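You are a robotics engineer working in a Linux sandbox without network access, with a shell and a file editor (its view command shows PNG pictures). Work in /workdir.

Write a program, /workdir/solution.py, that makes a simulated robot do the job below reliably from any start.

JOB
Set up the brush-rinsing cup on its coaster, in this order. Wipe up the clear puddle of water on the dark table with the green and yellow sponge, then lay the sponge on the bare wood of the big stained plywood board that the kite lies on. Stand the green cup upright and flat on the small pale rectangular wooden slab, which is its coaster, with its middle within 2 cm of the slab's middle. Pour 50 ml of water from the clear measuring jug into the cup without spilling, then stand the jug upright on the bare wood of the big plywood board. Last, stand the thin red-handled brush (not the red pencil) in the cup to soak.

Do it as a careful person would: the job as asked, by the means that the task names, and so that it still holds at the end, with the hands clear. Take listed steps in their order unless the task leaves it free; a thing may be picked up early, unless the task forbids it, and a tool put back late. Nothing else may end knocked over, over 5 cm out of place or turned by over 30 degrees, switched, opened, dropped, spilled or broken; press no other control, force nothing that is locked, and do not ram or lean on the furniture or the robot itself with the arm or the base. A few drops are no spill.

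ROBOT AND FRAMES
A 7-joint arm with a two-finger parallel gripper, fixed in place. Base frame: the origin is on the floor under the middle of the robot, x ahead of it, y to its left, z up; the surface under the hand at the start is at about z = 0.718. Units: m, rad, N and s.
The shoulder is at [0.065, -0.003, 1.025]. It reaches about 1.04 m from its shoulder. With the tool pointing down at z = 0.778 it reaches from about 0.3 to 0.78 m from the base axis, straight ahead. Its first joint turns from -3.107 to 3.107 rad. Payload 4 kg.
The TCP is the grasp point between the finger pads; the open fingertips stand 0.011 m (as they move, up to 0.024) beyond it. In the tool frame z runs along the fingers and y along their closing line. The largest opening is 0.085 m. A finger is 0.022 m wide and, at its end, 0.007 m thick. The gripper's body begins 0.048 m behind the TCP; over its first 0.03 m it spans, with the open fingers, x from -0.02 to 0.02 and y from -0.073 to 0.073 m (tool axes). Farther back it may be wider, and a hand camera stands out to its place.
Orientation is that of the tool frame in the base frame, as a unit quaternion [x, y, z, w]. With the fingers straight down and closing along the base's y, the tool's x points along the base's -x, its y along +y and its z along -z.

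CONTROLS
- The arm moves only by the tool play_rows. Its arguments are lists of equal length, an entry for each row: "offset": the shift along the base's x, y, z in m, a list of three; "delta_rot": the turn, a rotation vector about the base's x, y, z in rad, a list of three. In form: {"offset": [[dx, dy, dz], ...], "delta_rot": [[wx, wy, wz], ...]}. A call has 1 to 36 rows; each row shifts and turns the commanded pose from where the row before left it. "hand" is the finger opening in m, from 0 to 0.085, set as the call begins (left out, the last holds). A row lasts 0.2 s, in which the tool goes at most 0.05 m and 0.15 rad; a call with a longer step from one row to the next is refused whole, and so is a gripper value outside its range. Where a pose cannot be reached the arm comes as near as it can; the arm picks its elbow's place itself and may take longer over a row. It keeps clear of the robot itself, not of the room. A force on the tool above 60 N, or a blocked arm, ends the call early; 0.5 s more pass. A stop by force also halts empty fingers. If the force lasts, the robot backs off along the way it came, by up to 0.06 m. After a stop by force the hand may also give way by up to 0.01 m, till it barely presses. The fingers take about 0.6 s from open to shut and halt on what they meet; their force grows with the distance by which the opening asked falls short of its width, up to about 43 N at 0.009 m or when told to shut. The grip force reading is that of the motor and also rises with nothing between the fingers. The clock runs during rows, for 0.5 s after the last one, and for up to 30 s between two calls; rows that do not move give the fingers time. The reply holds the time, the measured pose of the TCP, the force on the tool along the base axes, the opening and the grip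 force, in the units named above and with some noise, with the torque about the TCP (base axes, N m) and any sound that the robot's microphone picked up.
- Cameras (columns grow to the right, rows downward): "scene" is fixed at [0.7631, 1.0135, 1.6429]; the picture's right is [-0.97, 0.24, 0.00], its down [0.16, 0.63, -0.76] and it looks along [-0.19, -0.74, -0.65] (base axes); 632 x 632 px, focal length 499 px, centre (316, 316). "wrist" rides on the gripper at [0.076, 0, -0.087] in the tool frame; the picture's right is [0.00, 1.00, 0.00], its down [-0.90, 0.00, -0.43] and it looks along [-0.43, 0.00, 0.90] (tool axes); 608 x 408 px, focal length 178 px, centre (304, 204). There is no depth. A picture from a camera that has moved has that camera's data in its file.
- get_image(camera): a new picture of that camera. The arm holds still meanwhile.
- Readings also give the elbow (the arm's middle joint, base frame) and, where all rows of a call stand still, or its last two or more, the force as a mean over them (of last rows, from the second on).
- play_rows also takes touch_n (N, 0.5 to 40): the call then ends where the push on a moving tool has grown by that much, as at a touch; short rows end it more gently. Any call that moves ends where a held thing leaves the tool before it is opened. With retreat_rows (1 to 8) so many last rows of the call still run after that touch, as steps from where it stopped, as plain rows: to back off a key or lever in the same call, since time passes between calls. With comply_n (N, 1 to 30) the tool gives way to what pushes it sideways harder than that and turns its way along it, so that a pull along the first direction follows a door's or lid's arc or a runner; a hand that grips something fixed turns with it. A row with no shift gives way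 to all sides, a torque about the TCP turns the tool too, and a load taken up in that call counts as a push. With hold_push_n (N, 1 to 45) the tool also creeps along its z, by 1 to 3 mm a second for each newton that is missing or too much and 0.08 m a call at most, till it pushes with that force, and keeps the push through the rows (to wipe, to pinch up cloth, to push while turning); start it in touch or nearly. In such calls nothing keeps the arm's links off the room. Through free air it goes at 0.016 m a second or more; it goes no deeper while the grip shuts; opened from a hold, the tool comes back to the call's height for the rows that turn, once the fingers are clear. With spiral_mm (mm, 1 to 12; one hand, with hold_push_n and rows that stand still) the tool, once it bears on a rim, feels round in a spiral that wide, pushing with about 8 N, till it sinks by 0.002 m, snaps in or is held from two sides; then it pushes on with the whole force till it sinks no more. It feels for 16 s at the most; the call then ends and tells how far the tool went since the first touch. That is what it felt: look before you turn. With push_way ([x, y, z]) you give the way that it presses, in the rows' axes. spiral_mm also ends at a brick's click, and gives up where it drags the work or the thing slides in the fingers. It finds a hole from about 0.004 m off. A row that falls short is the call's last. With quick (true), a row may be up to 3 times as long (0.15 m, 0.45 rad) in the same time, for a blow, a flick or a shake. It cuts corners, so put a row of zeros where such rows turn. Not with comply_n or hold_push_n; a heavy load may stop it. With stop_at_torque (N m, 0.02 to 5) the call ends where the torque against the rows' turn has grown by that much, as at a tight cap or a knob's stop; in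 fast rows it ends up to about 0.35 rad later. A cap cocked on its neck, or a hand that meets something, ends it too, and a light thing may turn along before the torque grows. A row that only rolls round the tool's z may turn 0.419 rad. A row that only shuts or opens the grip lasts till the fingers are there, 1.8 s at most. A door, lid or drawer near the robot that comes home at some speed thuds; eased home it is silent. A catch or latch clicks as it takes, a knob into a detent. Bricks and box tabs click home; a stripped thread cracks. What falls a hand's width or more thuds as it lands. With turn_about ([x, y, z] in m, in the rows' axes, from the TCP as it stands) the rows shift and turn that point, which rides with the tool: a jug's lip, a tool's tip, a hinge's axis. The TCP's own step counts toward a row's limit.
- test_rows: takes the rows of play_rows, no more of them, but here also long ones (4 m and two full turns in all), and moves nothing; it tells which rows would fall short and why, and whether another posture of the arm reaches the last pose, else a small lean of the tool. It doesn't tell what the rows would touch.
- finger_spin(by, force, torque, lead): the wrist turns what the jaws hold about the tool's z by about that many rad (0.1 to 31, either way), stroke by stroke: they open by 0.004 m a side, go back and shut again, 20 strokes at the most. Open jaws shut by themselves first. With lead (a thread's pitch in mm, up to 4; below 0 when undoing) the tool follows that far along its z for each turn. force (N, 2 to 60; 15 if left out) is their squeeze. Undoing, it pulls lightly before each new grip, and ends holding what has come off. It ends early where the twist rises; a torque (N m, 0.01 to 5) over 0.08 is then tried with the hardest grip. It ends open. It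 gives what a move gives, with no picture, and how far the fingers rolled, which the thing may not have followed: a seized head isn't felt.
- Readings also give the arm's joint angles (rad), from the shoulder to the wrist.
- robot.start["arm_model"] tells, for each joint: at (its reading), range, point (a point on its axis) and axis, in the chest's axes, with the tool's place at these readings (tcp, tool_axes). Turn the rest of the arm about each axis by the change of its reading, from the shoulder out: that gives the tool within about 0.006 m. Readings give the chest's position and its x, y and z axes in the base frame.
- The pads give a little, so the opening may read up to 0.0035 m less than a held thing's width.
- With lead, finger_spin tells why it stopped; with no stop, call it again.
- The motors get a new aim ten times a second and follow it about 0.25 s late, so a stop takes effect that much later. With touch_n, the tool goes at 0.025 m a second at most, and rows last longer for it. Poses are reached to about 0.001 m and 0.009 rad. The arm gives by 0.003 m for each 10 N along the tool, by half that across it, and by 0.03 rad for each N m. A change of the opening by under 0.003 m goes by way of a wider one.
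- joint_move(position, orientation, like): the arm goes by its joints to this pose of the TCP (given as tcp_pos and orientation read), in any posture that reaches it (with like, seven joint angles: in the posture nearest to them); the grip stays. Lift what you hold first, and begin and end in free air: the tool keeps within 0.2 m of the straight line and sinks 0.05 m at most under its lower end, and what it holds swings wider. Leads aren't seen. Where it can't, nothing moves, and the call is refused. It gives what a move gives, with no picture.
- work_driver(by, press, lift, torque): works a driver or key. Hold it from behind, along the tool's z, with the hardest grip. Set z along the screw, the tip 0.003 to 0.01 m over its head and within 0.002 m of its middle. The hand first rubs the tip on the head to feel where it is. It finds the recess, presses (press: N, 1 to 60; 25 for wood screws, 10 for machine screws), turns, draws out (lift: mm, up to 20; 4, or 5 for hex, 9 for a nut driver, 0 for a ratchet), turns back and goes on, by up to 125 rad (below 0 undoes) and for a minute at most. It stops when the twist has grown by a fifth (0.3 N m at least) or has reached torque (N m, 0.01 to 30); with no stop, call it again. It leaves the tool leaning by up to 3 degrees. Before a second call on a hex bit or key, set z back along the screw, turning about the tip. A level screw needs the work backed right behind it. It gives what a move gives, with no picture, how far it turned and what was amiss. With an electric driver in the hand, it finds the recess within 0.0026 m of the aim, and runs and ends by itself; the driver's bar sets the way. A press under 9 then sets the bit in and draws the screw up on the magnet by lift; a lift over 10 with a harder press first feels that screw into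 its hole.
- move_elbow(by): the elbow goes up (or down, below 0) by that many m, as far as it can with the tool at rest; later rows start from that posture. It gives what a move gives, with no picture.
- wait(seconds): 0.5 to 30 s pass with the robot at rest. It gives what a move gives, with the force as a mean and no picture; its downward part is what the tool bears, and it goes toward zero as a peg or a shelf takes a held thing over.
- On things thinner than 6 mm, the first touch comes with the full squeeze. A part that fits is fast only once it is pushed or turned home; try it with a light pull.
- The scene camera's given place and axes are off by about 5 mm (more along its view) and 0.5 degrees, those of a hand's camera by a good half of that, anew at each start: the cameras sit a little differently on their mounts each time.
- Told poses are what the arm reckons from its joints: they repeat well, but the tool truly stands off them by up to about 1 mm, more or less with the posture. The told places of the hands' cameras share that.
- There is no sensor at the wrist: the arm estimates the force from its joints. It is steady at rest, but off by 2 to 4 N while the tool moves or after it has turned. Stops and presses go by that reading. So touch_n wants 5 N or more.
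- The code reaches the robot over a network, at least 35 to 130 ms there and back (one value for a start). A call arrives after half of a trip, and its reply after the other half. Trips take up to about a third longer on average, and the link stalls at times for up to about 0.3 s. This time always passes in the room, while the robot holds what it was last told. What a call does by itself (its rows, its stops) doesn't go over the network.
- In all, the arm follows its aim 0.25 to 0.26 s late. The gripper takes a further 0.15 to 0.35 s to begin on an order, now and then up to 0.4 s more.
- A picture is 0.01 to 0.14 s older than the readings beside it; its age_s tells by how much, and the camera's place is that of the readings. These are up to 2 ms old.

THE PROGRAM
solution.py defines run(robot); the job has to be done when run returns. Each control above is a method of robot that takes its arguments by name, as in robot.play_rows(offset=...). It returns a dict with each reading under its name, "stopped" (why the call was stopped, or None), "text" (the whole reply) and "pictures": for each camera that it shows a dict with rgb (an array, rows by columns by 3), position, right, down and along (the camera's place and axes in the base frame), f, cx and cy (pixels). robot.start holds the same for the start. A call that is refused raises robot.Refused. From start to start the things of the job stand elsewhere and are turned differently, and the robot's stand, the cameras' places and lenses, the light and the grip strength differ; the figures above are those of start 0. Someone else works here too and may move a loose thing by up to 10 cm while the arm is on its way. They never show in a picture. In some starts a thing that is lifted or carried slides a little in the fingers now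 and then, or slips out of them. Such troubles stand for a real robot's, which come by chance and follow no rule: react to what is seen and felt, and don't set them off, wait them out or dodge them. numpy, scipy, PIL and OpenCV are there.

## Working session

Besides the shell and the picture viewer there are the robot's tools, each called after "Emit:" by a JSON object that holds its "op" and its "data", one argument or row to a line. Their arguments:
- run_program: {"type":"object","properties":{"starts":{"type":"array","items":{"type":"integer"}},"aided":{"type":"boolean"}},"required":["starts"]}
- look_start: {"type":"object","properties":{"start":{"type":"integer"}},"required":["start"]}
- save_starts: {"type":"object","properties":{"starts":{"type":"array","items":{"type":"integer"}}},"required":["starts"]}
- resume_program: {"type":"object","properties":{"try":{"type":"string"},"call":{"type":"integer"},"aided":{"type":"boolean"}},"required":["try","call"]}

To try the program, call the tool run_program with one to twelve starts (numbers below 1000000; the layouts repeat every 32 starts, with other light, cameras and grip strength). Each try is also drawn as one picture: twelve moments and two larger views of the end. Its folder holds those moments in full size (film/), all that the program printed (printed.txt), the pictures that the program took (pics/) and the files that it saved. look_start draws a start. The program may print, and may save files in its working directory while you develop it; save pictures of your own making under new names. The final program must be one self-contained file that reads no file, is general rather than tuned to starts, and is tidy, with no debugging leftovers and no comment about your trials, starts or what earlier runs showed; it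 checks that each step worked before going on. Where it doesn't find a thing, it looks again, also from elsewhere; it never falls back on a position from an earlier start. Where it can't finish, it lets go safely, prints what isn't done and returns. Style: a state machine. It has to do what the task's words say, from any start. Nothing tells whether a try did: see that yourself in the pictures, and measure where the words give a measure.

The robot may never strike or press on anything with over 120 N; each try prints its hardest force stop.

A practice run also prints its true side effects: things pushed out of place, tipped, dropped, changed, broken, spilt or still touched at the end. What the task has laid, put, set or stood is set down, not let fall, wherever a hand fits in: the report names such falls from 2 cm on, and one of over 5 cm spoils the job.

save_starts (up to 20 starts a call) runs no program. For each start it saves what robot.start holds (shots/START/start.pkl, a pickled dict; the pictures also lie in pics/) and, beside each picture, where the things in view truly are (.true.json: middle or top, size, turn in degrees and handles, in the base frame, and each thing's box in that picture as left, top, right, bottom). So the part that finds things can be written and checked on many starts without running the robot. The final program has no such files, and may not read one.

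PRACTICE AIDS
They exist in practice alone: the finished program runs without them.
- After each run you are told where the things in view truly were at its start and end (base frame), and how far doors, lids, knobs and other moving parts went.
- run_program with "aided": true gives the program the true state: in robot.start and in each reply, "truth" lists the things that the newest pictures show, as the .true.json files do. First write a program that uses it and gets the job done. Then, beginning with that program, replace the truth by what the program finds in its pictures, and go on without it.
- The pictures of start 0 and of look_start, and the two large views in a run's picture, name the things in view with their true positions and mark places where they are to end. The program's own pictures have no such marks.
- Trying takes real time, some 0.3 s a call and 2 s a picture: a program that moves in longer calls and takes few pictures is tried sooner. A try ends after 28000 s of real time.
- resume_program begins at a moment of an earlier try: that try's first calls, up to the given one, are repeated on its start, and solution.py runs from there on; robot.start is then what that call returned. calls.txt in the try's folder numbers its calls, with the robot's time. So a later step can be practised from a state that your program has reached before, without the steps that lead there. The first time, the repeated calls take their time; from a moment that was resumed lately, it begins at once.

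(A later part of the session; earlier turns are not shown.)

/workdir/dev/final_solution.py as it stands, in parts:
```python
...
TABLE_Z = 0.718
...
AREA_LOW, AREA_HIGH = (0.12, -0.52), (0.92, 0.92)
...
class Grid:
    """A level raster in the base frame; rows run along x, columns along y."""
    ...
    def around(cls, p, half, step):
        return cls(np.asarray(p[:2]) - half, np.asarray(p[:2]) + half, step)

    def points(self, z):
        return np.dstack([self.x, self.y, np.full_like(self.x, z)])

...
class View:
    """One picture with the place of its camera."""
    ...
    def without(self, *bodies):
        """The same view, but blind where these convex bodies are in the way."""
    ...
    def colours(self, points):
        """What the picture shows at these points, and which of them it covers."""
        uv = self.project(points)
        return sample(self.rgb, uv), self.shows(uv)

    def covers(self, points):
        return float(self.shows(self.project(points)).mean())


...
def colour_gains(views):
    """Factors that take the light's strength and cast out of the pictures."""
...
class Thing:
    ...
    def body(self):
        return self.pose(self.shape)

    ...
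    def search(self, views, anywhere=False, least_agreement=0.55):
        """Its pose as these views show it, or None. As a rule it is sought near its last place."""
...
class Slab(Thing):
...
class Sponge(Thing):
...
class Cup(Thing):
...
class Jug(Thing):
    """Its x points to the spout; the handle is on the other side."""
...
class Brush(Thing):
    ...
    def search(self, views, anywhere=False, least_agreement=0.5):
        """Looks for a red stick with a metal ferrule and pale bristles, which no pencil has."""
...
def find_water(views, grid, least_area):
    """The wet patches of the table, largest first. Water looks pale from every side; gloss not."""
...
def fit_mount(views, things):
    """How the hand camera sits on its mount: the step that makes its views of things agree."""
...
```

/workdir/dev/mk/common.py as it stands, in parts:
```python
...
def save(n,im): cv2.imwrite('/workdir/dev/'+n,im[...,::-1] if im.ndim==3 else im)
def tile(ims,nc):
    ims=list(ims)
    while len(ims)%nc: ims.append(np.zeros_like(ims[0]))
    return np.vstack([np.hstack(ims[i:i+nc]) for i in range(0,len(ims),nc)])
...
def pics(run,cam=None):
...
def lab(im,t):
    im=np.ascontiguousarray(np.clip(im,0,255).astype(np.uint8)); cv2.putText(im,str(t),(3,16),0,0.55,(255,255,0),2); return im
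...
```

View /workdir/dev/a.png

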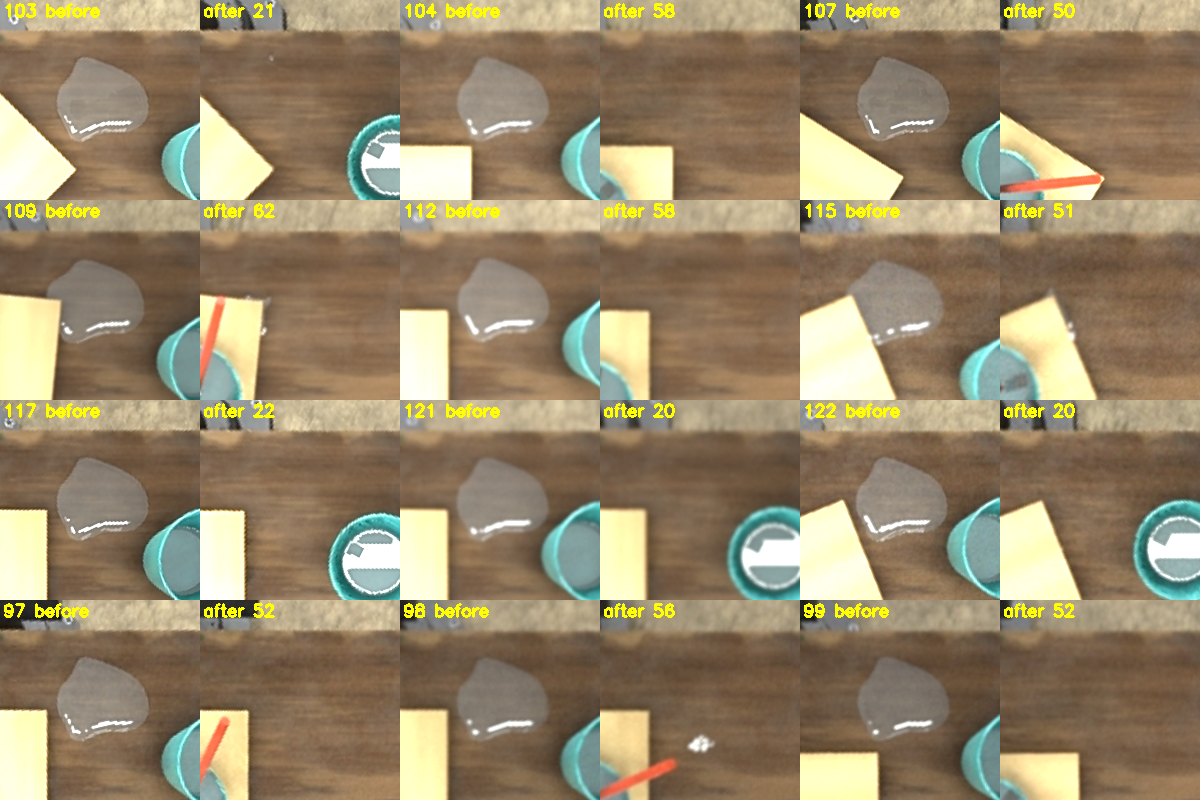

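View /workdir/dev/b.png

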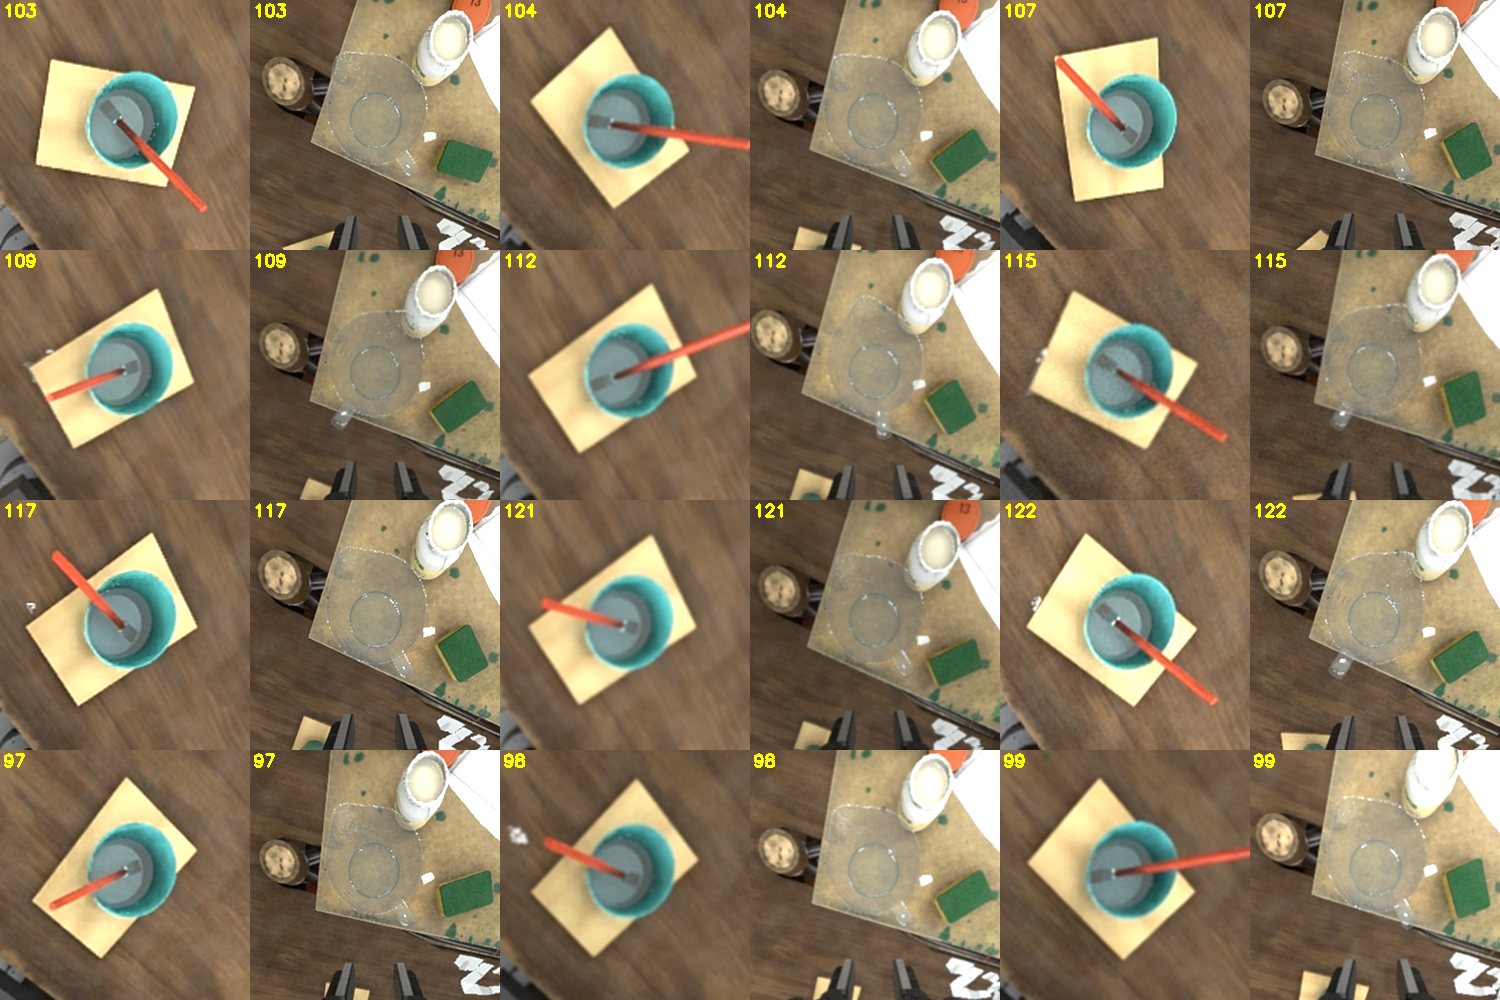

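View /workdir/runs/033_start109/film.png

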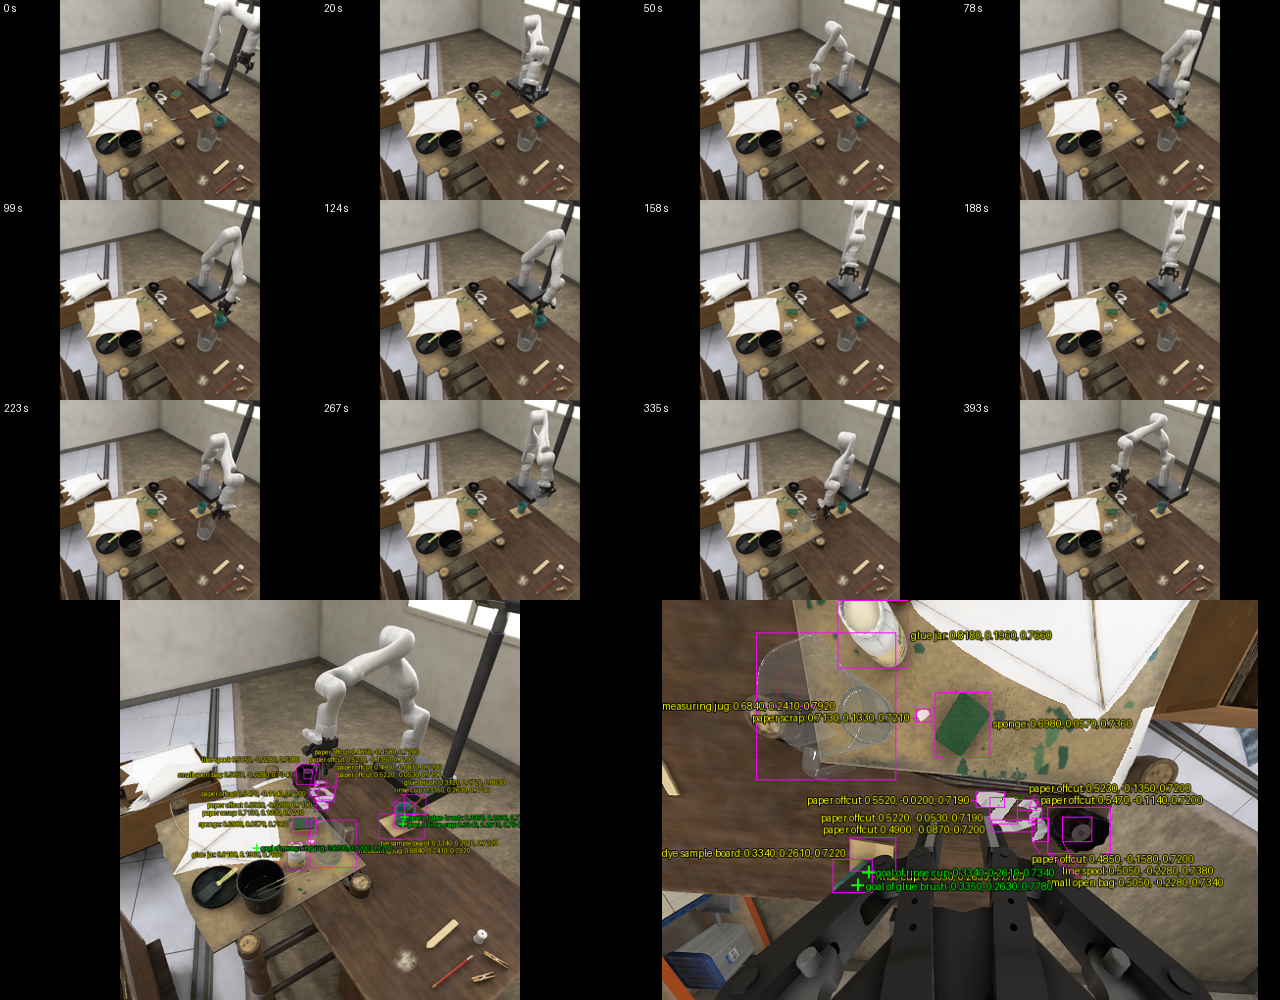

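```bash
cd /workdir/dev && cat > w9.py <<'EOF'
from common import *
import final_solution as F,sys,re
from final_solution import *
ims=[]
for s in map(int,sys.argv[2:]):
    r=int(sys.argv[1]); P=pics((r,s),'wrist')[1:]
    g=colour_gains([View(p,gap=.085) for p in P[:5]]); V=[View(p,None,g,.085) for p in P]
    slab=Slab(); th=[slab,Cup(slab),Jug(),Sponge(slab)]
    for t in th[:2]: t.pose=next(p for p in (t.search([v]) for v in V[:5]) if p)
    m=fit_mount(V[:8],th[:2]); V=[View(p,m,g,.085) for p in P]
    for t in th: t.pose=t.search(V[:8]) or t.pose
    U=[v.without(*[t.body() for t in th if t.pose]) for v in V[:8]]
    c=find_water(U,Grid(AREA_LOW,AREA_HIGH,0.002),0.0018)[0].mean(0)
    G=Grid.around(c,0.075,0.001); pts=G.points(TABLE_Z)
    idx=[i for i,v in enumerate(V) if v.covers(pts[::10,::10])>0.7]
    idx=[idx[0]]+[i for i in idx if i>=11]
    idx=[idx[k] for k in sorted(set(np.linspace(0,len(idx)-1,20).round().astype(int)))]
    print(s,c,idx)
    row=[lab(V[i].colours(pts)[0][:150,:150]*1.3,f'{s}:{i}') for i in idx]
    row+=[row[0]*0]*(20-len(row)); ims+=row
save('a.png',tile(ims,10))
EOF
python w9.py 33 98 117 122; grep -n "def wipe" -A62 ../solution.py | head -120
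```

```text
98 [0.26019957 0.30734569] [1, 13, 14, 15, 16, 19, 20, 26, 28, 32, 33, 36, 48, 49, 54, 55, 56, 57]
117 [0.25824282 0.40760632] [0, 13, 14, 15, 16, 17, 18, 21, 22, 23, 44, 45, 49, 50, 53, 54, 60, 61, 62, 63]
122 [0.25678814 0.40811135] [0, 13, 14, 16, 19, 20, 21, 22, 25, 26, 32, 33, 35, 36, 37, 38, 39, 43, 50, 51]
1867:    def wipe(self):
1868-        wet, area = self.water_left()
1869-        if self.passes and area < (0.4e-4 if self.passes < 4 else 3e-4):
1870-            return self.finish(State.WIPE)
1871-        if not self.passes:
1872-            wet = np.vstack([wet, self.puddle])
1873-        strokes = plan_strokes(self.hand, self.slab, wet, 0.001 - 0.002 * min(self.passes, 3))
1874-        self.hand.go(strokes[0].shifted(0.025 * UP), self.skimming_height())
1875-        height = self.hand.touch_down(strokes[0])
1876-        self.arm.wait(1.5)
1877-        self.arm.move([pose.shifted(height * UP) for pose in strokes], speed=0.025)
1878-        self.passes += 1
1879-        self.hand.lift(0.035)
1880-        return State.WIPE
1881-
1882-    def lay_sponge(self):
1883-        hand, ground, sponge = self.hand, self.ground, self.sponge
1884-
1885-        def choose():
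1886-            taken = [(thing.middle(), 0.09) for thing in hand.others()]
1887-            if State.STAND_JUG not in self.done:
1888-                taken.append((ground.board_spot([]), 0.1))
1889-            spot = ground.board_spot(taken)
1890-            return spot, plan_setting(hand, spot, BOARD_Z, ALL_ROUND)
1891-
1892-        spot, goal = choose()
1893-        view = hand.look_at(circle(0.055, 0) + at_height(spot, BOARD_Z), goal.R,
1894-                            self.skimming_height() + 0.01)
1895-        hand.check_hold(view)
1896-        shadow = circle(0.085, 0) + at_height(self.arm.pose.p, BOARD_Z)
1897-        ground.map_board(hand.unblocked(view).without(shadow))
1898-        spot, goal = choose()
1899-        hand.go(goal.shifted(0.025 * UP), self.skimming_height() + 0.01)
1900-        self.set_down(goal, WIDEST)
1901-        self.locate(sponge)
1902-        return self.finish(State.LAY_SPONGE, ground.is_on_board(sponge))
1903-
1904-    # ------------------------------------------------------------ cup
1905-
1906-    def take_cup(self):
1907-        def grips(lean):
1908-            sideways = wrap(2 * bearing(cup.pose.p - slab.pose.p) - np.pi) / 2
1909-            return [(0.1 * abs(wrap(yaw - sideways)),
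1910-                     Pose([0, 0, Cup.HEIGHT - 0.018], tool_axes(yaw, lean))) for yaw in ALL_ROUND]
1911-
1912-        def suits_both_ends(lean):
1913-            return all(plan_grasp(self.hand, cup, grips(lean), WIDEST, place, dearest=1.1)
1914-                       for place in (cup.pose, cup.resting(slab.pose.p)))
1915-
1916-        cup, slab = self.cup, self.slab
1917-        self.locate(slab)
1918-        self.locate(cup)
1919-        lean = next(filter(suits_both_ends, (0, 0.25, -0.25)), 0)
1920-        self.enclose(cup, self.close_in(cup, grips(lean), WIDEST))
1921-        self.hand.shut_on(cup, 0.069, (0.072, 0.082))
1922-        self.hand.lift(0.03)
1923-        self.hand.check_hold()
1924-        return self.next_state()
1925-
1926-    def stand_cup(self):
1927-        hand, slab, level = self.hand, self.slab, TABLE_Z + Slab.HEIGHT
1928-        top = slab.pose(rectangle(0.9 * Slab.LENGTH, 0.9 * Slab.WIDTH, Slab.HEIGHT))
1929-        goal = plan_setting(hand, slab.pose.p, level, ALL_ROUND)
```

View /workdir/dev/a.png

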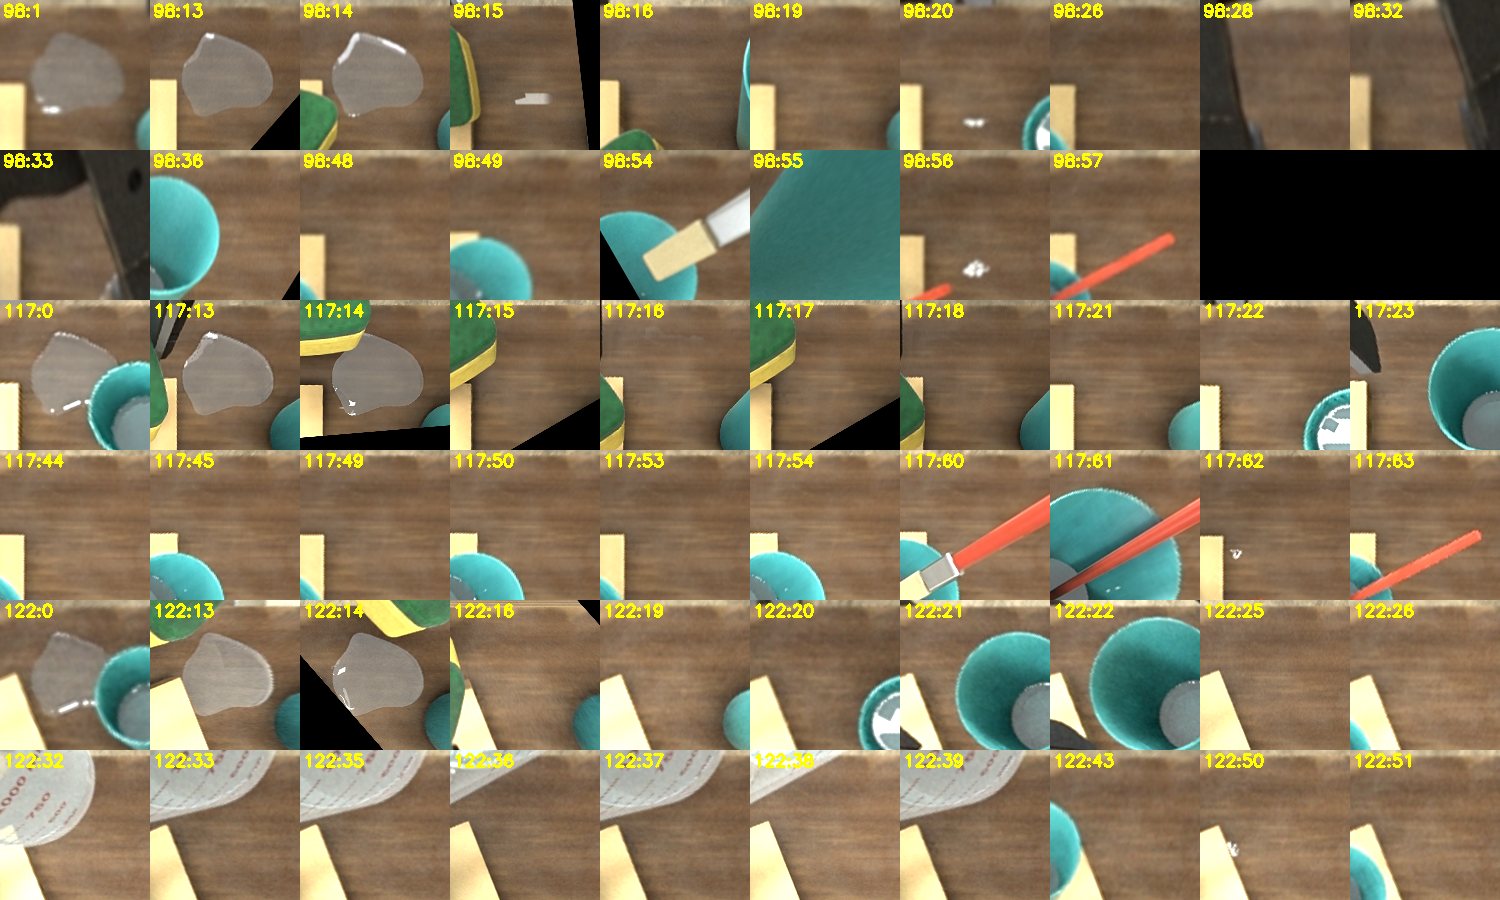

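```bash
cd /workdir/dev && grep -n "no longer\|has left the fingers\|not safe in" ../solution.py; grep -n "def stand_jug" -A32 ../solution.py; grep -n "def pour(" -A50 ../solution.py; for s in 104 109 112 117; do echo == $s; ls ../runs/033_start$s/pics | grep -c wrist.png; done; tail -75 ../runs/033_start109/calls.txt | cut -c1-150 | head -50; echo; grep -n -i "open(\|DBG\|debug\|truth\|start [0-9]\|trial\|earlier\|imwrite\|\.save(" ../solution.py; grep -n "^import\|^from" ../solution.py
```

```text
1325:            raise Trouble(f"the {self.held.name} is not safe in the fingers")
1689:                    print(f"The {thing.name} is no longer where it was.")
1786:            raise Trouble(f"the {thing.name} is no longer before the fingers")
1825:            print(f"The {hand.held.name} has left the fingers.")
2004:    def stand_jug(self):
2005-        hand, jug = self.hand, self.jug
2006-
2007-        def choose():
2008-            return self.ground.board_spot([(thing.middle(), 0.07) for thing in hand.others()])
2009-
2010-        spot = choose()
2011-        goal = plan_setting(hand, spot, BOARD_Z, hand.outward(spot) + np.linspace(-0.6, 0.6, 7))
2012-        hand.go(goal.shifted(0.035 * UP), goal.p[2] + 0.07)
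2013-        view = self.arm.look()
2014-        self.notice_moves(view)
2015-        if apart(choose(), spot) > 0.015:
2016-            return State.STAND_JUG
2017-        if hand.check_hold(view):
2018-            goal = hand.carrying(standing(spot, BOARD_Z, (self.arm.pose @ hand.hold).yaw))
2019-            self.arm.move([goal.shifted(0.035 * UP)], **hand.pace)
2020-        self.set_down(goal, 0.035)
2021-        self.locate(jug)
2022-        return self.finish(State.STAND_JUG, self.ground.is_on_board(jug))
2023-
2024-    # ------------------------------------------------------------ brush
2025-
2026-    def pinch_brush(self, grips):
2027-        grasp = self.close_in(self.brush, grips, 0.024)
2028-        self.arm.move([grasp.shifted(0.02 * UP)], speed=0.08)
2029-        self.hand.touch_down(grasp)
2030-        self.arm.play([self.arm.pose.shifted(0.0012 * UP)])
2031-        self.make_sure_of(self.brush, grasp)
2032-        self.hand.shut_on(self.brush, 0.0, (0.003, 0.011))
2033-        self.hand.lift(0.03)
2034-
2035-    def take_brush(self):
2036-        if not self.cup_is_centred(self.locate(self.cup)):
1975:    def pour(self):
1976-        """Tips the jug a little further each time, and reads the cup's level in between."""
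1977-        hand, cup = self.hand, self.cup
1978-        pouring = Pouring(hand, cup)
1979-        hand.go(pouring.at(0), pouring.at(0).p[2])
1980-        hand.check_hold()
1981-        self.dosing.doubt_tilt(Dosing.NEW_GRIP)
1982-        for _ in range(14):
1983-            pouring.tip_to(Pouring.RESTING)
1984-            self.arm.wait(1.0)
1985-            view = self.arm.look()
1986-            if hand.check_hold(view):
1987-                self.dosing.doubt_tilt(Dosing.SLIDE)
1988-            if not self.sight(cup, view):
1989-                raise Trouble("the cup is not where it was")
1990-            if not self.cup_is_centred(view):
1991-                return self.finish(State.STAND_CUP, False)
1992-            self.dosing.note(cup.content(view))
1993-            if self.dosing.is_done():
1994-                print(f"Poured {self.dosing.poured:.0f} ml.")
1995-                pouring.tip_to(0)
1996-                return self.finish(State.POUR)
1997-            if hand.shift_from(hand.first_hold) > 0.025:
1998-                raise Trouble("the jug has slid too far in the fingers")
1999-            pouring.tip_to(Pouring.READY)
2000-            if not self.has_moved(cup, self.arm.look()):
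2001-                pouring.pour_at(self.dosing.next_tilt(pouring.last_tilt()))
2002-        raise Trouble("the water in the cup does not rise as it should")
2003-
2004-    def stand_jug(self):
2005-        hand, jug = self.hand, self.jug
2006-
2007-        def choose():
2008-            return self.ground.board_spot([(thing.middle(), 0.07) for thing in hand.others()])
2009-
2010-        spot = choose()
2011-        goal = plan_setting(hand, spot, BOARD_Z, hand.outward(spot) + np.linspace(-0.6, 0.6, 7))
2012-        hand.go(goal.shifted(0.035 * UP), goal.p[2] + 0.07)
2013-        view = self.arm.look()
2014-        self.notice_moves(view)
2015-        if apart(choose(), spot) > 0.015:
2016-            return State.STAND_JUG
2017-        if hand.check_hold(view):
2018-            goal = hand.carrying(standing(spot, BOARD_Z, (self.arm.pose @ hand.hold).yaw))
2019-            self.arm.move([goal.shifted(0.035 * UP)], **hand.pace)
2020-        self.set_down(goal, 0.035)
2021-        self.locate(jug)
2022-        return self.finish(State.STAND_JUG, self.ground.is_on_board(jug))
2023-
2024-    # ------------------------------------------------------------ brush
2025-
== 104
63
== 109
67
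== 112
63
== 117
67
137 266.9 s wait
138 267.1 s get_image
139 272.1 s play_rows
140 272.2 s get_image
141 277.4 s play_rows
142 281.1 s wait
143 284.3 s play_rows
144 285.9 s wait
145 290.1 s play_rows
146 291.7 s wait
147 291.9 s get_image
148 295.8 s play_rows
149 301.0 s play_rows
150 306.0 s play_rows
151 306.1 s get_image
152 308.3 s play_rows
153 311.4 s play_rows
154 312.2 s play_rows
155 313.6 s play_rows
156 316.1 s play_rows
157 318.3 s play_rows
158 318.4 s get_image
159 321.6 s play_rows
160 321.8 s get_image
161 324.1 s play_rows
162 324.2 s get_image
163 325.7 s play_rows
164 328.7 s play_rows
165 328.8 s get_image
166 330.4 s play_rows
167 330.5 s get_image
168 332.1 s play_rows
169 334.3 s play_rows
170 335.1 s play_rows
171 335.2 s get_image
172 336.5 s play_rows
173 337.6 s wait
174 339.4 s play_rows
175 339.5 s get_image
176 340.6 s wait
177 341.8 s play_rows
178 343.6 s play_rows
179 347.2 s play_rows
180 347.3 s get_image
181 349.6 s play_rows
182 349.8 s get_image
183 353.1 s play_rows
184 353.2 s get_image
185 354.8 s play_rows
186 354.9 s get_image

1196:        def in_the_open(pose):
1211:            arm.follow([in_the_open(arm.pose)], **self.pace)
1212:            arm.take_posture(in_the_open(goal))
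3:import collections
4:import contextlib
5:import copy
6:import enum
7:import itertools
9:import cv2
10:import numpy as np
11:from scipy import ndimage, optimize
12:from scipy.sparse import csgraph
13:from scipy.spatial import cKDTree
14:from scipy.spatial.transform import Rotation
```

```bash
cd /workdir/dev && cat > w10.py <<'EOF'
from common import *
ims=[]
for s,a,b in ((104,-17,-9),(117,-17,-9),(109,-17,-9),(112,-20,-12)):
    P=pics((33,s),'wrist'); n=len(P)
    for i in range(n+a,n+b):
        ims.append(lab(cv2.resize(np.asarray(P[i]['rgb']),(380,255),interpolation=cv2.INTER_AREA),f'{s}:{i}'))
save('b.png',tile(ims,4))
EOF
python w10.py
```

```text
(no output)
```

View /workdir/dev/b.png

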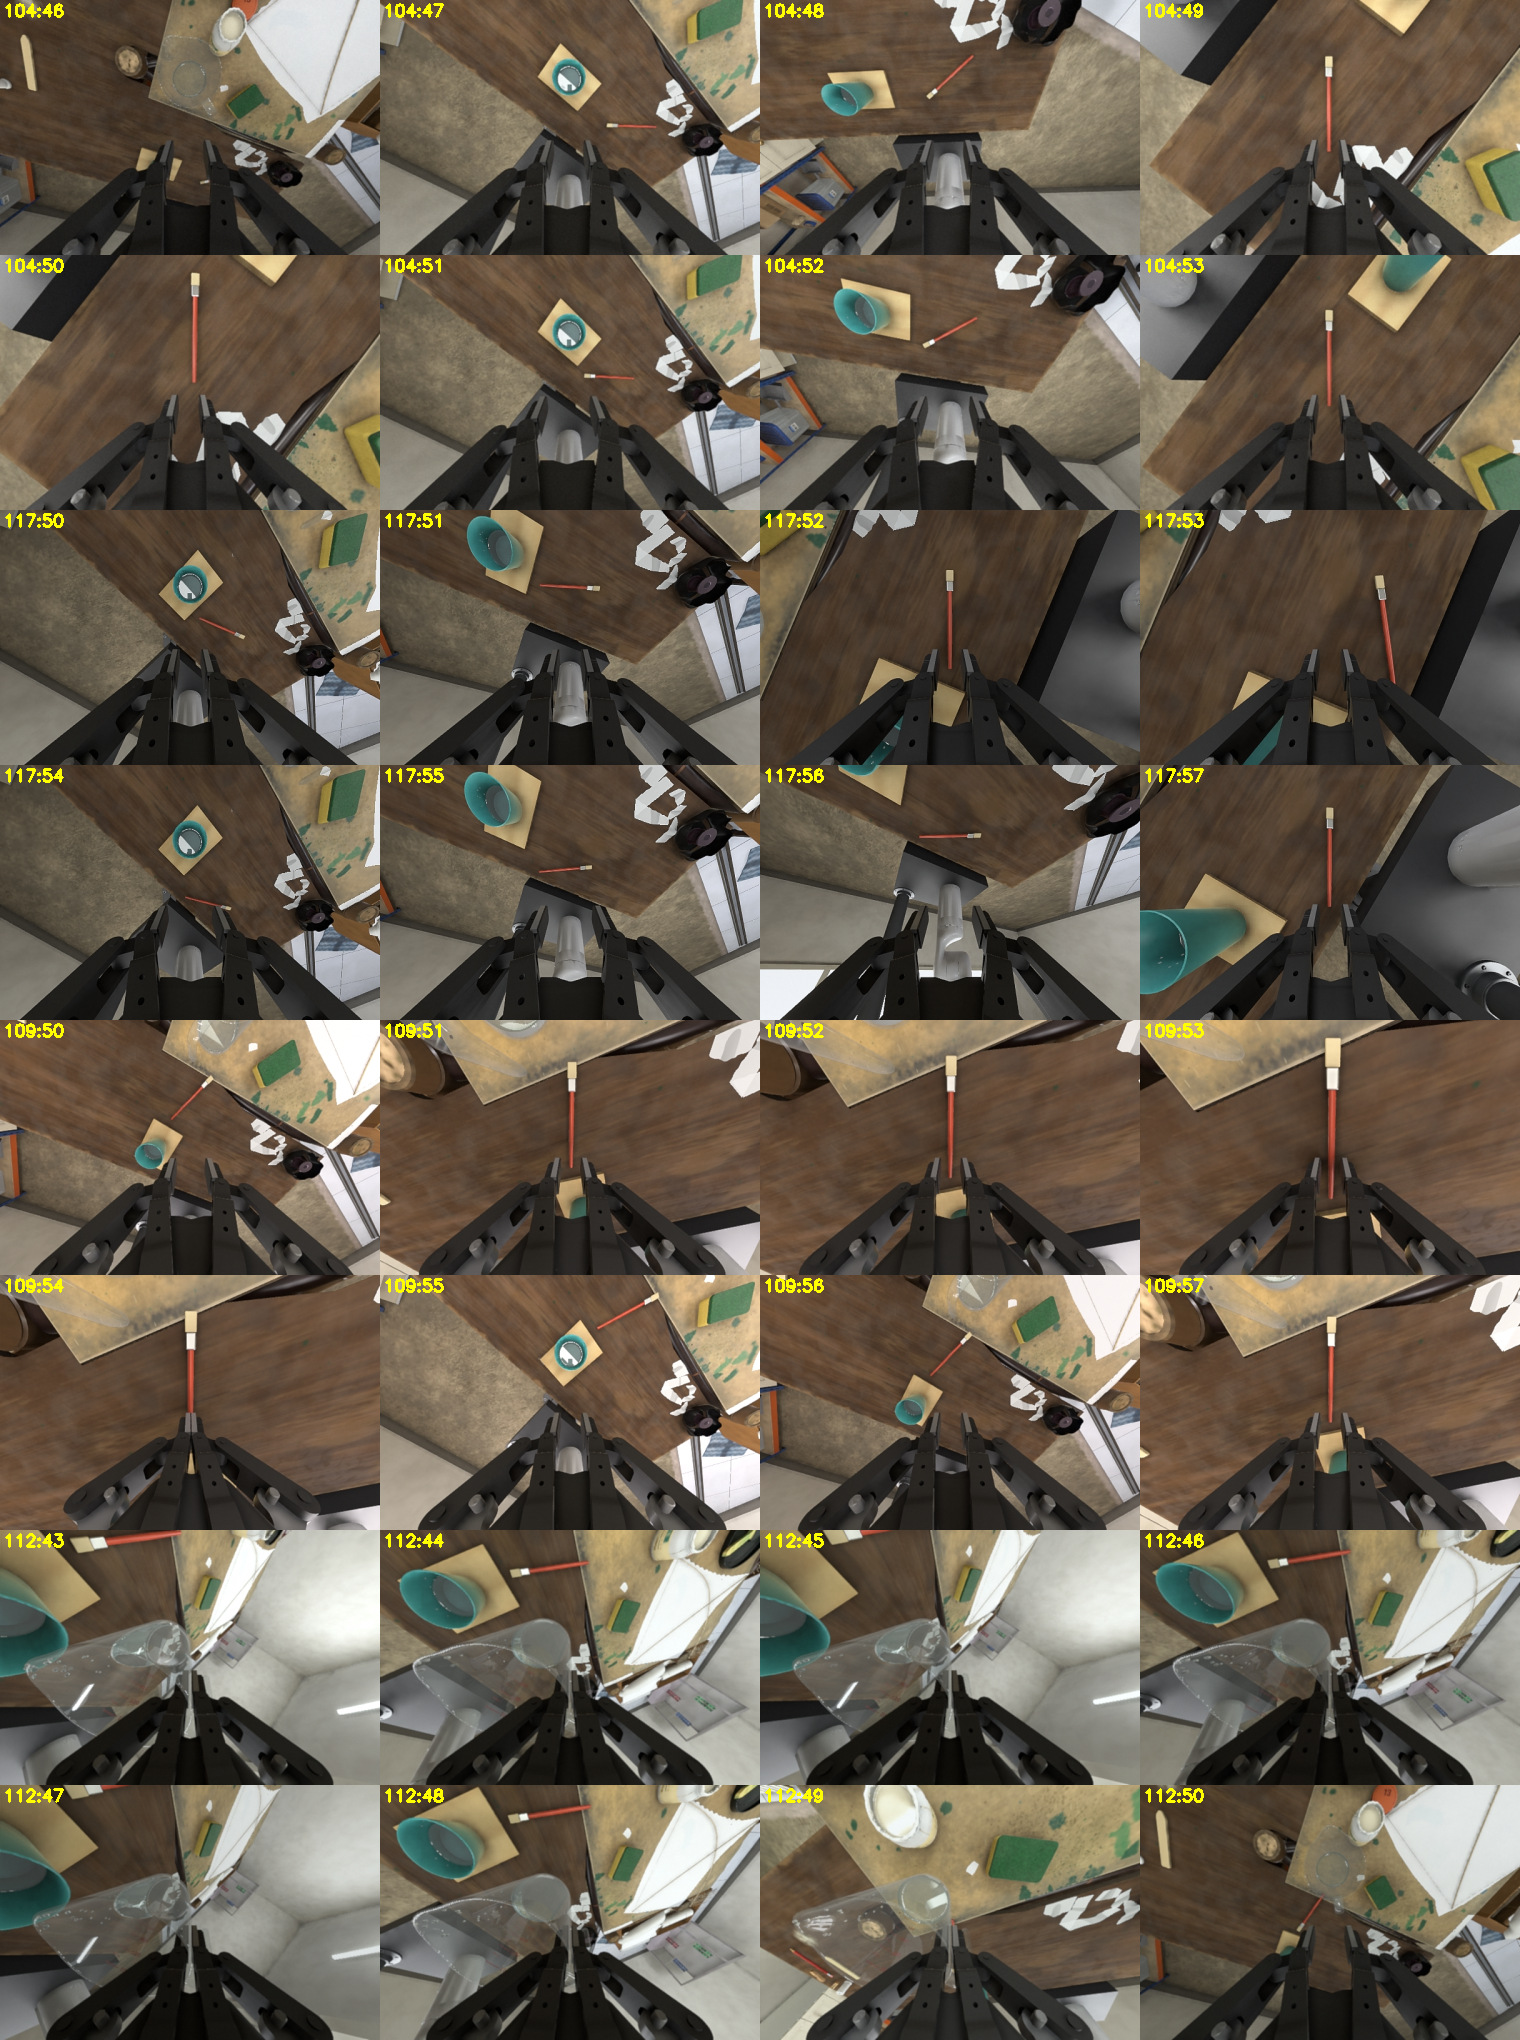

